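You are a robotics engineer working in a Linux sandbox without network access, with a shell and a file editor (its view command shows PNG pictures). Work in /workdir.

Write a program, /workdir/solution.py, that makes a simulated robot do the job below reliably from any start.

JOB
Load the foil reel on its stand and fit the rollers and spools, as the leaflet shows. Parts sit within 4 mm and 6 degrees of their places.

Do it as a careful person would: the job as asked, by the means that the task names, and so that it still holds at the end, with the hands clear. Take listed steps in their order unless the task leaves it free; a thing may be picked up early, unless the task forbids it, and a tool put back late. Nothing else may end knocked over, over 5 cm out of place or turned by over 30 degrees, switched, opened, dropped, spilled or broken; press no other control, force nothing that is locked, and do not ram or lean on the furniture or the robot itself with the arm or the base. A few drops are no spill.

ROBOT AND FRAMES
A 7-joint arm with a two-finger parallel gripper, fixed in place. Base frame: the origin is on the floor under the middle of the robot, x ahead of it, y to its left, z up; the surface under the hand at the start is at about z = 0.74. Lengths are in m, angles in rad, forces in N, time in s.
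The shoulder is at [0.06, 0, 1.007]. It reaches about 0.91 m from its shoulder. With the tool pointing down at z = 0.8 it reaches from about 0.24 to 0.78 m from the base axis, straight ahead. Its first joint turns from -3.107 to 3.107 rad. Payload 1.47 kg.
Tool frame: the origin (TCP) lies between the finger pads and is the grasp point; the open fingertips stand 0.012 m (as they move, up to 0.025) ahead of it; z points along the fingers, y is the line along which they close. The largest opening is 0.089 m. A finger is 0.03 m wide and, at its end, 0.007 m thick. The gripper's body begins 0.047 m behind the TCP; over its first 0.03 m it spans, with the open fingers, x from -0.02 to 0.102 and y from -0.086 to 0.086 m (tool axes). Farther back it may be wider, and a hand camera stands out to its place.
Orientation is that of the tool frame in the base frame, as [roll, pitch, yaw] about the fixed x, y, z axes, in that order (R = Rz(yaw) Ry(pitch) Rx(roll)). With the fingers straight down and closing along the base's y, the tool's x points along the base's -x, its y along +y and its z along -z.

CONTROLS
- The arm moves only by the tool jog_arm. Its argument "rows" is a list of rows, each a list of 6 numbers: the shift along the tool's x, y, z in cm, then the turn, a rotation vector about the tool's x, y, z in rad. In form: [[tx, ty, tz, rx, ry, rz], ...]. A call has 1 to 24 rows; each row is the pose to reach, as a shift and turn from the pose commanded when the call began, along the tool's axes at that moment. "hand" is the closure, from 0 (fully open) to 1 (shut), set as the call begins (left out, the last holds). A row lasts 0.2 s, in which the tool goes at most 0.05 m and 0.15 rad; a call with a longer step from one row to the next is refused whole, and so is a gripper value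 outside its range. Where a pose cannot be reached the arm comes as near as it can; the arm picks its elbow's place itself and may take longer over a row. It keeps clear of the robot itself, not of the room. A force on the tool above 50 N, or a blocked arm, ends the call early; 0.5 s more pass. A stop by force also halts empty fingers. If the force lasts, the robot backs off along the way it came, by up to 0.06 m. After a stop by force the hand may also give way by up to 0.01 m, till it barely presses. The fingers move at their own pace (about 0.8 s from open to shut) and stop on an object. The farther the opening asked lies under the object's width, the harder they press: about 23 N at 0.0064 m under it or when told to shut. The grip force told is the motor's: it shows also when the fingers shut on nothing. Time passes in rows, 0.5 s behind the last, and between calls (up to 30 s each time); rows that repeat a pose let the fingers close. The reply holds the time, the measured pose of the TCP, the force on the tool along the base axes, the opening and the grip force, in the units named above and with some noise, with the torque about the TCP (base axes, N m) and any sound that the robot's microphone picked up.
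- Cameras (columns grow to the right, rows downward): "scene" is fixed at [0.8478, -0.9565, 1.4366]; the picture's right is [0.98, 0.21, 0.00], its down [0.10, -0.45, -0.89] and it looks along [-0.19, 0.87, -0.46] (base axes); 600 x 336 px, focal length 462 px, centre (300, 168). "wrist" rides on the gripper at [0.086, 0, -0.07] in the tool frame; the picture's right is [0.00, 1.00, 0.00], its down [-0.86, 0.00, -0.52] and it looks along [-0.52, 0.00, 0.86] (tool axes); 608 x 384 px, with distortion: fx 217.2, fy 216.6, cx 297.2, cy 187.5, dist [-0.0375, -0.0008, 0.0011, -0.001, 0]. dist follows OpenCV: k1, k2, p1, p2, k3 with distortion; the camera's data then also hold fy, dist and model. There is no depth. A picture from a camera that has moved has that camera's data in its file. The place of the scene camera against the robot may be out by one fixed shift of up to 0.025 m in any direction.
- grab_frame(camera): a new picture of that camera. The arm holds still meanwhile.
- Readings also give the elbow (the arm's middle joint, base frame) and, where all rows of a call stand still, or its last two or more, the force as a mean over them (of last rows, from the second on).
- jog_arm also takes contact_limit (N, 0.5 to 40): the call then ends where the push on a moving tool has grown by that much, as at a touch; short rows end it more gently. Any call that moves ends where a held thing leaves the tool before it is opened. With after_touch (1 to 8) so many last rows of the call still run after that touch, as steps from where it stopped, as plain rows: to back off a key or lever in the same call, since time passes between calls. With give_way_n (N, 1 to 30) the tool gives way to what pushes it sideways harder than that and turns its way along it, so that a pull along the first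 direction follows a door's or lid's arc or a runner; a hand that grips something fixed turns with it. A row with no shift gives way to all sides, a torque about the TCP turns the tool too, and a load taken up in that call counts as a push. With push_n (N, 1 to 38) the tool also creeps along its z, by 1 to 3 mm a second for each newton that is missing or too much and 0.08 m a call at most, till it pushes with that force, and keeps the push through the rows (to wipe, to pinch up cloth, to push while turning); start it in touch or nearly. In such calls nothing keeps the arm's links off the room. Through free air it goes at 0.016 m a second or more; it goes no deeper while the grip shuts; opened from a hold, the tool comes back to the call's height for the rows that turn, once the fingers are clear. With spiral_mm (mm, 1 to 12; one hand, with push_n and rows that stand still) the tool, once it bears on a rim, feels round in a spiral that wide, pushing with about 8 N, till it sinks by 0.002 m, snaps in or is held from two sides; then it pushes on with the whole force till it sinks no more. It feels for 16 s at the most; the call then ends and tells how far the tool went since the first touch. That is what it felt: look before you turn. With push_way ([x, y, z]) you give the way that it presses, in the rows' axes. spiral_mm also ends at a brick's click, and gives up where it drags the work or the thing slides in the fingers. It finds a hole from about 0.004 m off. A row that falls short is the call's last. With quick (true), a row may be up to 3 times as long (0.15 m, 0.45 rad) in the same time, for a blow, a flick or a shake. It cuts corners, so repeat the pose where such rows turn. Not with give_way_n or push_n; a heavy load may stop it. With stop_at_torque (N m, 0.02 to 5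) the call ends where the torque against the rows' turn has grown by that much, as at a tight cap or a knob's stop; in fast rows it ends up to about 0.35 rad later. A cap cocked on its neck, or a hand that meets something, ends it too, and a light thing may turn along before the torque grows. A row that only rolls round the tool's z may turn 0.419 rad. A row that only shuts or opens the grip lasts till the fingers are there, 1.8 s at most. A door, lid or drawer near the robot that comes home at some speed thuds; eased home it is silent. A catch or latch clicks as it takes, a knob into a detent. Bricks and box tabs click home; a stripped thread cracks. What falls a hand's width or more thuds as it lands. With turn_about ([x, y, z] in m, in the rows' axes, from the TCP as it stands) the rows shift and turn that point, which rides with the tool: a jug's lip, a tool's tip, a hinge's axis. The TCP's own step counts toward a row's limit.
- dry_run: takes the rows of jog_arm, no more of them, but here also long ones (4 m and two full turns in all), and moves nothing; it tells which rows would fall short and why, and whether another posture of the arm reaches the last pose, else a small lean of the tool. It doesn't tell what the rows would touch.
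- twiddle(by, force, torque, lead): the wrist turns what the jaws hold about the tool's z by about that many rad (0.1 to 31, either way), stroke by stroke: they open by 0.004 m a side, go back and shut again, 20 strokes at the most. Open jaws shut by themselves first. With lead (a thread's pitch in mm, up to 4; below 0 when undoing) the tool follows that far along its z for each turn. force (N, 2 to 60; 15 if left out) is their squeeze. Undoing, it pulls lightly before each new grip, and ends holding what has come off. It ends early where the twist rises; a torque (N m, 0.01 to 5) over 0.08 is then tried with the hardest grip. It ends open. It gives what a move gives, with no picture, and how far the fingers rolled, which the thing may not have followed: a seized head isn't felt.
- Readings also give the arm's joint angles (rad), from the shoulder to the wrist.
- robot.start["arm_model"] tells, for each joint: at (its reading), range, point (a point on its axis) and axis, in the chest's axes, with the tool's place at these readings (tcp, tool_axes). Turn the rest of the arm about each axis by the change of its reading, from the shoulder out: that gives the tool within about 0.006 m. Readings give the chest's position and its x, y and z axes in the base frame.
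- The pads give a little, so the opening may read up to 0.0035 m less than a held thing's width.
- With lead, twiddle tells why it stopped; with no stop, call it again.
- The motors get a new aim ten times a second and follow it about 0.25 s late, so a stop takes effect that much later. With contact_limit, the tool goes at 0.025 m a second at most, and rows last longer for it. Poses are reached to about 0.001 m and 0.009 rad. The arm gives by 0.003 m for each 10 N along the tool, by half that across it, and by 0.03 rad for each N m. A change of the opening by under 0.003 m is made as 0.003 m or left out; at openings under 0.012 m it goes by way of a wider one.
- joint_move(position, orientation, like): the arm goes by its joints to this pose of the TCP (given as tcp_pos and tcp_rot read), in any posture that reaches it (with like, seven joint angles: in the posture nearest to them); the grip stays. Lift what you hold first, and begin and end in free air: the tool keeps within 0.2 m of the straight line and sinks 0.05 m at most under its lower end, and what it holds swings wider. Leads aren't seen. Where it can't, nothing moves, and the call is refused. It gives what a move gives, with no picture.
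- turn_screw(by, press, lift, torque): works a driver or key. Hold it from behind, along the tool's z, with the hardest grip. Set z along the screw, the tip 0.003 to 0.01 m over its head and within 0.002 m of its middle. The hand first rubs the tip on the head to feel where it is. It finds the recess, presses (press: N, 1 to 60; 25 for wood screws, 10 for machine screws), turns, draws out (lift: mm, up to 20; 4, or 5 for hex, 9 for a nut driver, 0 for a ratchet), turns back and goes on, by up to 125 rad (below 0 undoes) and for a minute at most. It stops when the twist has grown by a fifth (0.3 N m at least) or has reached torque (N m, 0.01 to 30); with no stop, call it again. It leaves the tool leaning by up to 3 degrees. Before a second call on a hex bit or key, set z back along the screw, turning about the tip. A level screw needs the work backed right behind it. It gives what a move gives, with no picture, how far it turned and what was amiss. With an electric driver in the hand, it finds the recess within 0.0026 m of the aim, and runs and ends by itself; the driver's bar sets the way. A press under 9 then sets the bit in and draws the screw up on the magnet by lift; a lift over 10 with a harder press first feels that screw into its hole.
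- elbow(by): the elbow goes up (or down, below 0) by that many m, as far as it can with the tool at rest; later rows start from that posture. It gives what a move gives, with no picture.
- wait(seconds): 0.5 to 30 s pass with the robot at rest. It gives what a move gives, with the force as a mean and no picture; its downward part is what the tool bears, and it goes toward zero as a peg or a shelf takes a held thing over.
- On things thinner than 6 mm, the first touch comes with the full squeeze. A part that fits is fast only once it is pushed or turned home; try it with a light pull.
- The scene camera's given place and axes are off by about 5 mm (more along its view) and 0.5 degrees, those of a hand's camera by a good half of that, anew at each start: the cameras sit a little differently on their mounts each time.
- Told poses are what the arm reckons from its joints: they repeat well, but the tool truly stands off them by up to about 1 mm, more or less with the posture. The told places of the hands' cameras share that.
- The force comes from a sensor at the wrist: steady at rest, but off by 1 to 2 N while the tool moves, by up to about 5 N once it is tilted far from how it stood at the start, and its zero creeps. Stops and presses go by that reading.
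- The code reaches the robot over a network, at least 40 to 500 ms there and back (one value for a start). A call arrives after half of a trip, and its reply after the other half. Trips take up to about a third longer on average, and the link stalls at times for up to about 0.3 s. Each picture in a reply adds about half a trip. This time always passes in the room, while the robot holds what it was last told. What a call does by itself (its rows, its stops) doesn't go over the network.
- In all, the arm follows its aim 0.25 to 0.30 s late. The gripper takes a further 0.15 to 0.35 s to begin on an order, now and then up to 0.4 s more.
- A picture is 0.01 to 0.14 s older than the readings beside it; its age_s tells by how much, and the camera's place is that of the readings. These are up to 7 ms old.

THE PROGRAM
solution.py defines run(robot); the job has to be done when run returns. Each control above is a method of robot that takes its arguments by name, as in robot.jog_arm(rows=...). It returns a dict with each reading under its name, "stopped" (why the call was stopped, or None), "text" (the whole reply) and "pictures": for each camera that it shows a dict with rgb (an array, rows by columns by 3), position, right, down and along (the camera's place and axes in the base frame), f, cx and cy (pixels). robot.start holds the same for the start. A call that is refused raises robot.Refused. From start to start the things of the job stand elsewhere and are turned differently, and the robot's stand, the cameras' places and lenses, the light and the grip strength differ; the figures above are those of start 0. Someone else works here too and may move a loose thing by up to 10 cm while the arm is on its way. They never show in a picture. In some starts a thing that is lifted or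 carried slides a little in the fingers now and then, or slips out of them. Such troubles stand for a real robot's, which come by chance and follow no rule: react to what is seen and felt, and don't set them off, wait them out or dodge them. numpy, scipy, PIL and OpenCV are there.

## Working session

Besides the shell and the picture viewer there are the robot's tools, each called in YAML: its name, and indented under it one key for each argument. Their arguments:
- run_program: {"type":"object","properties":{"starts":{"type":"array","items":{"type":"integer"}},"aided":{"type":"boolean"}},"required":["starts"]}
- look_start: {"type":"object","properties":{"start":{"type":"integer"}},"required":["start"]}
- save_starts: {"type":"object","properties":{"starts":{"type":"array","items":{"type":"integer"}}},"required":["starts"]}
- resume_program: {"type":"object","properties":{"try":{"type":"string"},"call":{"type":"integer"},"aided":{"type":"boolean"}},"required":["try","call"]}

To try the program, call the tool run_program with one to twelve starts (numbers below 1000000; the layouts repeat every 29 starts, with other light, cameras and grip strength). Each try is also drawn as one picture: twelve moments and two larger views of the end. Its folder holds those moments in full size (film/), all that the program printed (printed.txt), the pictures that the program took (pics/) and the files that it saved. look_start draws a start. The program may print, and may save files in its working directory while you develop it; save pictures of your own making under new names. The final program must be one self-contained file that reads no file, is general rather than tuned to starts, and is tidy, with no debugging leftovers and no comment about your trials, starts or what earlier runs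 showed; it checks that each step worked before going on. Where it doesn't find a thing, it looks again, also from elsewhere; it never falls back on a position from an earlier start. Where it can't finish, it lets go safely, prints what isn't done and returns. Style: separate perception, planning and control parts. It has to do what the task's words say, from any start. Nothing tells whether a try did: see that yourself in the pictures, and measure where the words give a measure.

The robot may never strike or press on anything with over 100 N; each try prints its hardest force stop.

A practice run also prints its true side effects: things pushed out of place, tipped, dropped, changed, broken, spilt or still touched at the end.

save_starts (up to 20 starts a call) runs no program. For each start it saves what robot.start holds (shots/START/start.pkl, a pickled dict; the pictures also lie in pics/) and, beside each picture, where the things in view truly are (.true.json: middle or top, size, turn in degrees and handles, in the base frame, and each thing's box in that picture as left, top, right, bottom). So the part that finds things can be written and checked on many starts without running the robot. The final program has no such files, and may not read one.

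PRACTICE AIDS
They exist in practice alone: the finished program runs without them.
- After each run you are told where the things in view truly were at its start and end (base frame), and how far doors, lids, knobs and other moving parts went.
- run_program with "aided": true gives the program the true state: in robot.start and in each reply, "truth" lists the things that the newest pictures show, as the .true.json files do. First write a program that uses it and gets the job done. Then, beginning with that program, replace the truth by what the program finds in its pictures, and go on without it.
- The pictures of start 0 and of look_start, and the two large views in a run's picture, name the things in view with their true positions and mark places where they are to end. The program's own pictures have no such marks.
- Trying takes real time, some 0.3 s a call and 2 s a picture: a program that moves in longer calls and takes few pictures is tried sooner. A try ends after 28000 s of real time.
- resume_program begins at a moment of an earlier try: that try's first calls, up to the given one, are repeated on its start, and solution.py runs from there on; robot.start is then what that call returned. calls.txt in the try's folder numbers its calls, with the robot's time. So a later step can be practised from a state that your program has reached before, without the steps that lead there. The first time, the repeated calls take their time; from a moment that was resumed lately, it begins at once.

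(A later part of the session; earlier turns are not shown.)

View /workdir/v/a.png

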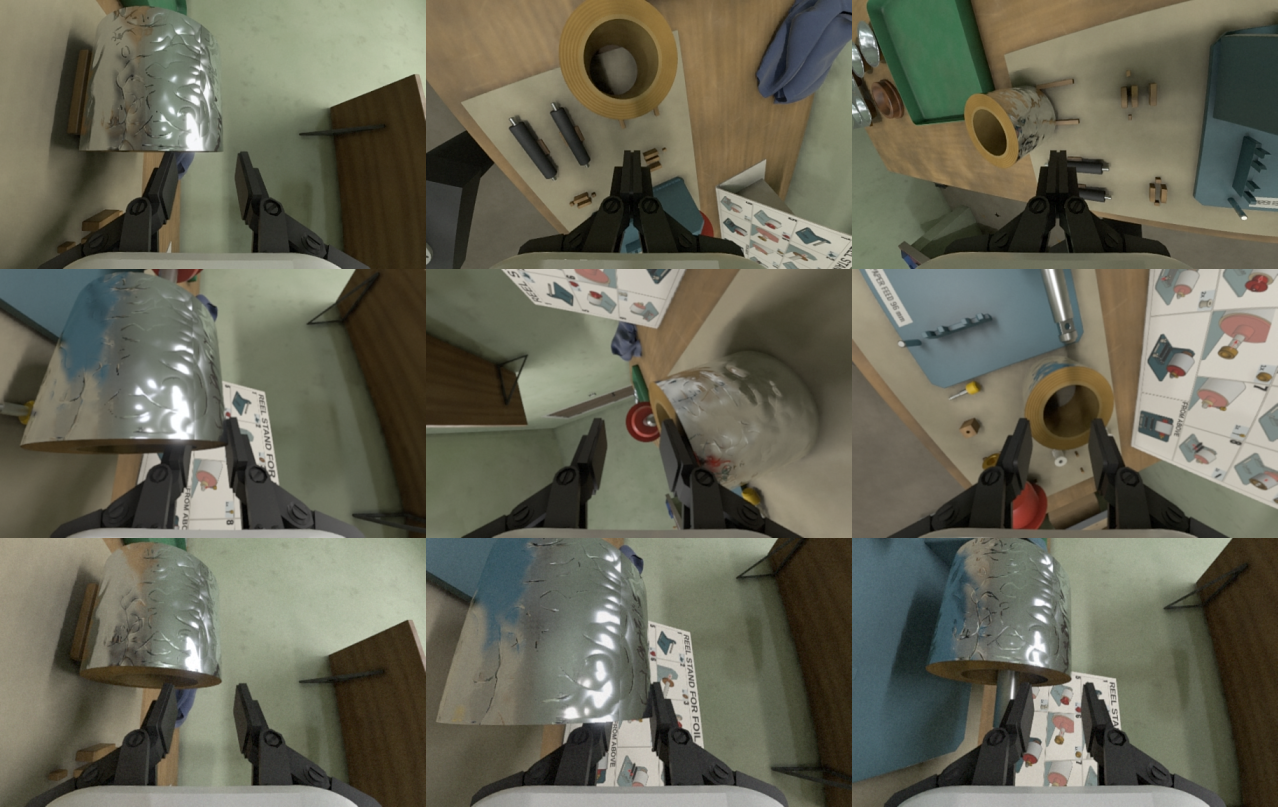

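```bash
cd /workdir && ls && wc -l src/*.py dev.py build.sh && cat build.sh && cat src/a_geometry.py src/b_models.py
```

```text
__pycache__
build.sh
cal.pkl
crop.py
dev.py
dims.pkl
ex1.py
ex2.py
ex3.py
ex_lib.py
meas.py
meas2.py
meas3.py
mkstate.py
mont.py
pics
resume.txt
runs
shots
show.py
solution.py
src
start0
t1.py
tab.py
tboard.py
tcal.py
tcol.py
tdbg.py
tik.py
tplan.py
treel.py
tscene.py
v
  229 src/a_geometry.py
  207 src/b_models.py
  417 src/c_perception.py
  457 src/d_planning.py
   65 src/e_control.py
  364 src/f_job.py
   74 dev.py
    2 build.sh
 1815 total
#!/bin/bash
cd /workdir; cat src/[a-f]_*.py > solution.py; for f in "$@"; do cat $f >> solution.py; done; python -m py_compile solution.py && wc -l solution.py
"""Loads the foil reel on its stand and fits the rollers and spools.

Lengths are in mm and poses are 4 x 4 matrices, except where the robot is called.
The board frame has x along the shaft (towards its free end), y from the spool
posts towards the shaft and z up; its origin lies under the middle of the board.
"""
import contextlib
import functools
import itertools

import cv2
import numpy as np
from scipy import ndimage
from scipy.spatial.transform import Rotation

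# =============================================================================
# Geometry
# =============================================================================

X, Y, Z = np.eye(3)
rad = np.radians


def unit(v):
    v = np.asarray(v, float)
    return v / np.maximum(np.linalg.norm(v, axis=-1, keepdims=True), 1e-12)


def pose(rotation=None, position=(0, 0, 0)):
    T = np.eye(4)
    if rotation is not None:
        T[:3, :3] = rotation
    T[:3, 3] = position
    return T


def shift(*offset):
    return pose(None, np.ravel(offset))


def turn(vector):
    return pose(cv2.Rodrigues(np.asarray(vector, float))[0])


def turn_vector(T):
    return Rotation.from_matrix(T[:3, :3]).as_rotvec()


def invert(T):
    return pose(T[:3, :3].T, -T[:3, :3].T @ T[:3, 3])


def apply(T, points):
    return np.asarray(points, float) @ T[:3, :3].T + T[:3, 3]


def nudge(six):
    """The pose made of a shift (first three) and a rotation vector (last three)."""
    return shift(six[:3]) @ turn(six[3:])


def frame(position, z, x=None):
    """A pose with the given z axis whose x axis is as near to x as can be."""
    z = unit(z)
    if x is None or abs(unit(x) @ z) > 0.999:
        x = np.eye(3)[np.argmin(np.abs(z))]
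    y = unit(np.cross(z, x))
    return pose(np.column_stack([np.cross(y, z), y, z]), position)


def angle_between(a, b):
    return float(np.arccos(np.clip(unit(a) @ unit(b), -1, 1)))


def between(A, B, share):
    T = A @ turn(share * turn_vector(invert(A) @ B))
    T[:3, 3] = A[:3, 3] + share * (B[:3, 3] - A[:3, 3])
    return T


def tool_pose(reading):
    return pose(Rotation.from_euler("xyz", reading["tcp_rot"]).as_matrix(), 1000 * np.array(reading["tcp_pos"]))


def segment_samples(a, b, spacing):
    count = max(1, int(round(np.linalg.norm(b - a) / spacing)))
    share = (np.arange(count)[:, None] + 0.5) / count
    return a + share * (b - a), np.tile(unit(b - a), (count, 1))


class Lathe:
    """A solid of revolution about its z axis, from a list of (z, radius)."""

    def __init__(self, profile, bore=0.0, at=None):
        self.profile = np.array(profile, float)
        self.bore = bore
        self.at = np.eye(4) if at is None else at
        self.back = invert(self.at)
        self.bands = [(z0, r0, z1, r1) for (z0, r0), (z1, r1)
                      in zip(self.profile, self.profile[1:]) if z1 > z0]
        low, high = self.profile[[0, -1], 0]
        self.middle = apply(self.at, [0, 0, (low + high) / 2])
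        radius = self.profile[:, 1].max()
        self.reach = np.hypot((high - low) / 2, radius)
        self.corners = apply(self.at, list(itertools.product((-radius, radius), (-radius, radius), (low, high))))

    def edges(self, eye, spacing):
        """Points and tangents along the rims and along the outline seen from eye."""
        eye = apply(self.back, eye)
        rims = list(self.profile)
        if self.bore:
            rims += [(self.profile[0, 0], self.bore), (self.profile[-1, 0], self.bore)]
        pieces = []
        for z, r in rims:
            a = np.linspace(0, 2 * np.pi, max(12, int(2 * np.pi * r / spacing)), endpoint=False)
            ring = np.column_stack([np.cos(a), np.sin(a), 0 * a])
            pieces.append((r * ring + z * Z, np.cross(Z, ring)))
        for z0, r0, z1, r1 in self.bands:
            cosine = (r0 + (r1 - r0) * (eye[2] - z0) / (z1 - z0)) / max(np.hypot(*eye[:2]), 1e-6)
            if abs(cosine) < 1 and z1 - z0 > 2:
                for a in np.arctan2(eye[1], eye[0]) + np.arccos(cosine) * np.array([-1, 1]):
                    out = np.array([np.cos(a), np.sin(a), 0])
                    pieces.append(segment_samples(r0 * out + z0 * Z, r1 * out + z1 * Z, spacing))
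        points, tangents = (np.vstack(part) for part in zip(*pieces))
        return apply(self.at, points), tangents @ self.at[:3, :3].T

    def hides(self, eye, points, skin=0.2):
        start = apply(self.back, points)
        way = apply(self.back, eye) - start
        rise = np.where(np.abs(way[:, 2]) < 1e-9, 1e-9, way[:, 2])
        hidden = np.zeros(len(start), bool)
        for z0, r0, z1, r1 in self.bands:
            slope = (r1 - r0) / (z1 - z0)
            t0, t1 = (z0 + skin / 4 - start[:, 2]) / rise, (z1 - skin / 4 - start[:, 2]) / rise
            enter, leave = np.maximum(np.minimum(t0, t1), 0), np.minimum(np.maximum(t0, t1), 1)
            r, dr = r0 - skin + slope * (start[:, 2] - z0), slope * rise
            a = way[:, 0] ** 2 + way[:, 1] ** 2 - dr ** 2
            b = start[:, 0] * way[:, 0] + start[:, 1] * way[:, 1] - r * dr
            c = start[:, 0] ** 2 + start[:, 1] ** 2 - r ** 2
            for t in (enter, leave, np.clip(-b / np.maximum(a, 1e-9), enter, leave)):
                hidden |= (enter < leave) & (a * t * t + 2 * b * t + c < 0)
        return hidden

    def distance(self, points):
        local = apply(self.back, points)
        z, rho = local[..., 2], np.hypot(local[..., 0], local[..., 1])
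        nearest = np.inf
        for z0, r0, z1, r1 in self.bands:
            across = rho - np.interp(z, [z0, z1], [r0, r1])
            if self.bore:
                across = np.maximum(across, self.bore - rho)
            along = np.maximum(z0 - z, z - z1)
            outside = np.hypot(np.maximum(across, 0), np.maximum(along, 0))
            nearest = np.minimum(nearest, outside + np.minimum(np.maximum(across, along), 0))
        return nearest

    def hulls(self):
        """Sets of points whose convex hulls make up the solid."""
        ring = np.array([(np.cos(a), np.sin(a), 0) for a in np.arange(16) * np.pi / 8])
        return [apply(self.at, np.vstack([r0 * ring + z0 * Z, r1 * ring + z1 * Z])) for z0, r0, z1, r1 in self.bands]

    def surface(self, spacing):
        outline = np.vstack([[self.profile[0, 0], self.bore], self.profile, [self.profile[-1, 0], self.bore]])
        points = []
        for a, b in zip(outline, outline[1:]):
            for z, r in np.linspace(a, b, int(np.linalg.norm(b - a) / spacing) + 1, endpoint=False):
                angles = np.linspace(0, 2 * np.pi, max(6, int(2 * np.pi * r / spacing)), endpoint=False)
                points.append(np.column_stack([r * np.cos(angles), r * np.sin(angles), z + 0 * angles]))
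        return apply(self.at, np.vstack(points))


class Prism:
    """A convex polygon in its xy plane, drawn out from z = low to z = high."""

    def __init__(self, polygon, low, high, at=None):
        self.polygon = np.array(polygon, float)
        self.low, self.high = low, high
        self.at = np.eye(4) if at is None else at
        self.back = invert(self.at)
        sides = np.roll(self.polygon, -1, 0) - self.polygon
        normals = unit(sides[:, ::-1] * [1, -1])
        normals *= np.sign(np.sum(normals * (self.polygon - self.polygon.mean(0)), 1))[:, None]
        self.normals = np.vstack([np.column_stack([normals, np.zeros(len(normals))]), -Z, Z])
        self.offsets = np.r_[np.sum(normals * self.polygon, 1), -low, high]
        self.floor, self.roof = (np.column_stack([self.polygon, np.full(len(normals), z)]) for z in (low, high))
        self.corners = apply(self.at, np.vstack([self.floor, self.roof]))
        self.middle = self.corners.mean(0)
        self.reach = np.linalg.norm(self.corners - self.middle, axis=1).max()

    def edges(self, eye, spacing):
        ends = list(zip(self.roof, np.roll(self.roof, -1, 0)))
        if self.high > self.low:
            ends += list(zip(self.floor, np.roll(self.floor, -1, 0))) + list(zip(self.floor, self.roof))
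        points, tangents = (np.vstack(part) for part in zip(*(segment_samples(a, b, spacing) for a, b in ends)))
        return apply(self.at, points), tangents @ self.at[:3, :3].T

    def hides(self, eye, points, skin=0.2):
        start = apply(self.back, points)
        gap = self.offsets - skin - start @ self.normals.T
        rate = (apply(self.back, eye) - start) @ self.normals.T
        t = gap / np.where(np.abs(rate) < 1e-9, 1e-9, rate)
        enter = np.where(rate < -1e-9, t, 0).max(1)
        leave = np.where(rate < -1e-9, 1, t).min(1)
        return np.maximum(enter, 0) < np.minimum(leave, 1)

    def distance(self, points):
        gaps = apply(self.back, points) @ self.normals.T - self.offsets
        across, along = gaps[..., :-2].max(-1), gaps[..., -2:].max(-1)
        return np.hypot(np.maximum(across, 0), np.maximum(along, 0)) + np.minimum(np.maximum(across, along), 0)

    def hulls(self):
        return [self.corners]

    def surface(self, spacing):
        def steps(a, b):
            return np.linspace(a, b, int(np.ceil(np.linalg.norm(np.subtract(b, a)) / spacing)) + 1)
        rim = np.vstack([steps(a, b)[:-1] for a, b in zip(self.polygon, np.roll(self.polygon, -1, 0))])
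        low, high = self.polygon.min(0), self.polygon.max(0)
        grid = np.array(list(itertools.product(steps(low[0], high[0]), steps(low[1], high[1]))))
        grid = grid[(grid @ self.normals[:-2, :2].T - self.offsets[:-2]).max(1) < -spacing / 3]
        layers = [(rim, z) for z in steps(self.low, self.high)] + [(grid, self.low), (grid, self.high)]
        return apply(self.at, np.vstack([np.column_stack([flat, np.full(len(flat), z)]) for flat, z in layers]))


def box(x0, x1, y0, y1, z0, z1):
    return Prism([(x0, y0), (x1, y0), (x1, y1), (x0, y1)], z0, z1)


ALONG_X = frame([0, 0, 0], X, Y)  # turns a solid's z into x, and its xy plane into the yz plane


# =============================================================================
# Models of the stand, the parts and the hand
# =============================================================================

TABLE_Z, PLATE_Z = -12.0, 12.0
BOARD_LEVEL = 740 - TABLE_Z  # the board's rough height over the floor
SEARCH_MIDDLE, SEARCH_HALF = np.array([20.0, 10.0]), np.array([580.0, 240.0])
BOARD_HALF = np.array([440.0, 175.0])
SHAFT_Y, SHAFT_Z, SHAFT_ROOT, SHAFT_TIP = 80.3, 95.0, -115.3, 80.4
PIN_HOLE = np.array([64.5, SHAFT_Y, SHAFT_Z + 6.8])
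FEED_X, FEED_HALF = -31.5, 58.6
FORK_Y, FORK_Z = (-9.8, -54.9), 35.6
POST_Y, POST_TOP = -95.0, 46.0


def on_shaft(x, facing=1):
    return frame([x, SHAFT_Y, SHAFT_Z], facing * X, Z)


def stand_solids():
    plate = Prism([(-123, -111.7), (83, -111.7), (94.6, -100.2), (94.6, 120.6), (83, 132.1),
                   (-123, 132.1), (-134.6, 120.6), (-134.6, -100.2)], 0, PLATE_Z)
    flank = [(47.6, PLATE_Z), (31.9, 114.4), (15.1, 128.7)]
    upright = Prism([(SHAFT_Y + y, z) for y, z in flank] + [(SHAFT_Y - y, z) for y, z in flank[::-1]],
                    -128.6, -115.8, ALONG_X)
    solids = [plate, upright, box(FEED_X - 35.1, FEED_X + 35.1, -105, -87, PLATE_Z, PLATE_Z),
              Lathe([(SHAFT_ROOT, 10), (58.7, 10)], at=on_shaft(0)),
              box(58.7, 70.3, SHAFT_Y - 6.8, SHAFT_Y + 6.8, SHAFT_Z - 6.8, SHAFT_Z + 6.8),
              Lathe([(0, 2.9)], at=shift(PIN_HOLE)),
              Lathe([(70.3, 10), (76.2, 10), (SHAFT_TIP, 5.8)], at=on_shaft(0))]
    tooth = [(4.4, FORK_Z), (11.9, FORK_Z), (11.9, 51.7), (7, 51.7), (4.4, 47.8)]
    for x in (FEED_X - FEED_HALF, FEED_X + FEED_HALF):
        solids.append(box(x - 2.8, x + 2.8, -71.8, 7, PLATE_Z, FORK_Z))
        solids.append(Lathe([(PLATE_Z, 3.9), (POST_TOP - 1.1, 3.9), (POST_TOP, 2.8)], at=shift(x, POST_Y, 0)))
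        for fork, side in itertools.product(FORK_Y, (-1, 1)):
            solids.append(Prism([(fork + side * y, z) for y, z in tooth], x - 2.8, x + 2.8, ALONG_X))
    return solids


def holder_solids():
    """The pin's block and the spools' pegs on the board."""
    return [box(160.2, 180, -109.8, -90, 0, 25.8), Lathe([(0, 3)], at=shift(170.1, -99.9, 25.8)),
            Lathe([(0, 3.5), (12.8, 3.5)], at=shift(330.3, 60.3, 0)),
            Lathe([(0, 3.5), (12.8, 3.5)], at=shift(390.3, 60.3, 0))]


def cradle_solids():
    """Rough outlines of the wooden chocks that the larger parts wait in."""
    return [box(-198, -174, -116, -88, 0, 14), box(-190, -182, -127, -77, 0, 8),
            box(-345, -315, -70, -39, 0, 4), box(-345, -315, -135, -104, 0, 4), box(246, 264, -120, -80, 0, 6),
            box(-241, -187, 48, 92, 0, 18), box(-232, -222, 30, 110, 0, 12),
            box(322, 376, -107, -63, 0, 18), box(357, 367, -125, -45, 0, 12), box(-393, -297, 22, 113, 0, 12)]


STAND, HOLDERS, CRADLES = stand_solids(), holder_solids(), cradle_solids()
BOARD = box(-BOARD_HALF[0], BOARD_HALF[0], -BOARD_HALF[1], BOARD_HALF[1], TABLE_Z, 0)
BOARD_RIM = box(-BOARD_HALF[0], BOARD_HALF[0], -BOARD_HALF[1], BOARD_HALF[1], -1.2, -1.2)
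TABLE = box(-1500, 1500, -1200, 900, -200, TABLE_Z)
KEEP_OUT = [Prism([(180, TABLE_Z), (365, 265), (700, 265), (700, TABLE_Z)], -800, 700, ALONG_X),
            box(-1000, -470, -60, 700, TABLE_Z, 45)]  # the leaflet behind the board, the tray beside it


class Kind:
    """A sort of part: its shape, where it may be gripped, and how it comes to rest.

    sections are (from z, to z, radius) of the stretches that the pads may hold;
    rests are (tilt of the part's z from upright, height of its middle);
    balance is the z of its centre of mass; tinted_up_to is the z at which its colour ends.
    """

    def __init__(self, name, profile, bore, sections, rests, reversible, balance=0.0, tinted_up_to=np.inf):
        self.name, self.profile, self.bore = name, profile, bore
        self.sections, self.rests, self.reversible, self.balance = sections, rests, reversible, balance
        self.body = Lathe(profile, bore)
        self.tinted = Lathe([(z, r) for z, r in profile if z <= tinted_up_to])
        self.face = 2 * sum((r0 + r1) / 2 * (z1 - z0) for z0, r0, z1, r1 in self.tinted.bands)
        self.radius = self.body.profile[:, 1].max()
        self.half_length = self.body.profile[-1, 0]
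        self.cloud = self.body.surface(max(3.0, self.radius / 6))

    def solid(self, at):
        return Lathe(self.profile, self.bore, at)


def mirrored(half):
    return [(-z, r) for z, r in half[::-1]] + half


CORK = Kind("cork brake disc", mirrored([(3.1, 30), (4, 29.2)]), 10.3, [(-3.2, 3.2, 30)],
            [(90, 30), (0, 4)], True)
CONE = Kind("core cone", [(-36.5, 18), (-14.5, 18), (-14.5, 54), (-9.5, 54), (-9.5, 37.3), (25.6, 37.3), (36.5, 30.9)],
            11.4, [(-9.5, 25.6, 37.3), (-36.5, -14.5, 18)], [(90, 54), (116, 44.4), (31, 40.5), (180, 36.5), (0, 36.5)],
            False, 5.0)
REEL = Kind("foil reel", mirrored([(48, 60)]), 38, [], [(90, 60), (0, 48)], True)
COLLAR = Kind("brass collar", mirrored([(7.1, 19), (8, 18.2)]), 10.2, [(-7.2, 7.2, 19)], [(90, 19), (0, 8)], True)
PIN = Kind("lock pin", [(-27, 7), (-24.6, 9), (-12.1, 9), (-12.1, 3.9), (3.2, 3.9), (3.2, 2.2), (26.9, 2.2)], 0,
           [(-25, -12.5, 9)], [(90, 9), (99, 7), (0, 27)], False, -12.0, -12.1)
ROLLER = Kind("guide roller", mirrored([(53.4, 11), (53.4, 4), (65.6, 4)]), 0, [(-53, 53, 11)], [(90, 11)], True)
SPOOL = Kind("edge spool", mirrored([(12.8, 9.7), (12.8, 12.9), (15, 12.9)]), 4.5, [(-15, 15, 12.9)],
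             [(0, 15), (90, 12.9)], True)


class Part:
    """One part of the job: its seat, the straight run that leads there, and what is known of it.

    A part whose seat leaves the fingers little room is let go short of it, for the next one to press home.
    """

    def __init__(self, kind, seat, way, run, cradle=None, short=0.0):
        self.kind, self.seat, self.way, self.run, self.short = kind, seat, way, run, short
        self.goal = shift(-short * way) @ seat
        self.threaded = abs(way @ X) > 0.5
        self.cradle = cradle  # where the board has a cradle for it: the first place to look
        self.pose = None      # as last seen; None while it is in the hand or not yet found
        self.lost_at = None   # where it went missing

    def solid(self):
        return self.kind.solid(self.pose)

    def errors(self, at):
        """How far a pose lies before the seat and beside the way to it, and by how many degrees it leans."""
        offset = self.seat[:3, 3] - at[:3, 3]
        lean = np.degrees(angle_between(at[:3, 2], self.seat[:3, 2]))
        return (offset @ self.way, np.linalg.norm(np.cross(offset, self.way)),
                min(lean, 180 - lean) if self.kind.reversible else lean)

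    @property
    def seated(self):
        if self.pose is None:
            return False
        before, beside, lean = self.errors(self.pose)
        return np.hypot(before, beside) < 3.2 + self.short and lean < 5.5 and (self.kind is not COLLAR or before < 1.4)

    @property
    def engaged(self):
        """Whether it sits somewhere on its way to the seat."""
        before, beside, lean = self.errors(self.pose)
        return -5 < before < self.run - 10 and beside < 5 and lean < 10 and self.kind is not ROLLER


def job_parts():
    """The parts in the leaflet's order."""
    def threaded(kind, x, cradle, facing=1, short=0.0):
        run = SHAFT_TIP + 10 + kind.half_length - x - short
        return Part(kind, on_shaft(x, facing), -X, run, frame(cradle, facing * X, Z), short)

    parts = [threaded(CORK, -111.3, (-186.2, -101.8, 30), short=1.8), threaded(CONE, -70.8, (-215.5, 70.2, 54)),
             threaded(REEL, -32.3, (-345.4, 67.8, 60), short=1.2), threaded(CONE, 6.2, (350.6, -85, 54), -1),
             threaded(COLLAR, 50.7, (255.1, -99.7, 19)), Part(PIN, frame(PIN_HOLE + 3.2 * Z, -Z, X), -Z, 33)]
    for fork, cradle in zip(FORK_Y, (-54.2, -119.3)):
        parts.append(Part(ROLLER, frame([FEED_X, fork, FORK_Z + 4], X, Z), -Z, 26, frame([-330.3, cradle, 11], X, Z)))
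    for side in (-1, 1):
        parts.append(Part(SPOOL, shift(FEED_X + side * FEED_HALF, POST_Y, PLATE_Z + 15), -Z, 41))
    return parts


MAX_OPENING, PAD_HALF, PAD_LENGTH, LINK = 89.0, 15.0, 37.0, 55.0


def link_angle(opening):
    return np.arcsin((opening / 2 - 9) / LINK)


def tip_ahead(opening):
    """How far the fingertips stand ahead of the TCP."""
    return LINK * np.cos(link_angle(opening)) - 30


def hull_of_discs(centres, radius):
    angles = np.arange(8) * np.pi / 4
    ring = radius * np.column_stack([np.cos(angles), np.sin(angles)])
    return cv2.convexHull((np.array(centres)[:, None] + ring).reshape(-1, 2).astype(np.float32))[:, 0]


def finger_solids(opening):
    """The pad, its backing and the links of both fingers, in the tool frame."""
    tip = np.array([opening / 2, tip_ahead(opening)])
    swing = link_angle(opening) + rad(22)

    def finger(*corners):
        return tip + np.array(corners) * [1, -1]

    knuckle = [(35, -91), np.array([35, -91]) + 49.6 * np.array([np.sin(swing), np.cos(swing)]), finger((26, 61))[0]]
    pieces = [(finger((0, 0), (7, 0), (7, 39), (0, 39)), PAD_HALF),
              (finger((7, 7), (14.5, 7), (14.5, 42), (7, 42)), 9),
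              (finger((4, 40), (15, 39), (33, 56), (33, 66), (22, 69), (4, 52)), 13),
              (hull_of_discs([(20, -76), finger((11, 46))[0]], 6.5), 14), (hull_of_discs(knuckle, 7.5), 7)]
    return [Prism(polygon * [side, 1], -half, half, ALONG_X) for polygon, half in pieces for side in (-1, 1)]


ACROSS_Y = frame([0, 0, 0], -Y, X)  # turns a solid's xy plane into the xz plane
HOUSING = Prism([(-20, -47), (22, -47), (25, -77), (38, -150), (-38, -150), (-23, -77)], -52, 52, ACROSS_Y)
FITTINGS = [box(-57, -25, -22, 22, -122, -78),
            Prism([(30, -126), (30, -112), (74, -75), (97, -61), (112, -85), (89, -100)], -15, 15, ACROSS_Y)]


@functools.lru_cache(maxsize=None)
def _hand_cloud(opening):
    fingers = [solid.surface(3.5 if k < 4 else 6) for k, solid in enumerate(finger_solids(opening))]
    return np.vstack(fingers + [solid.surface(11) for solid in [HOUSING] + FITTINGS])


def hand_cloud(opening):
    """Points on the hand's surface, in the tool frame."""
    return _hand_cloud(int(round(opening)))
```

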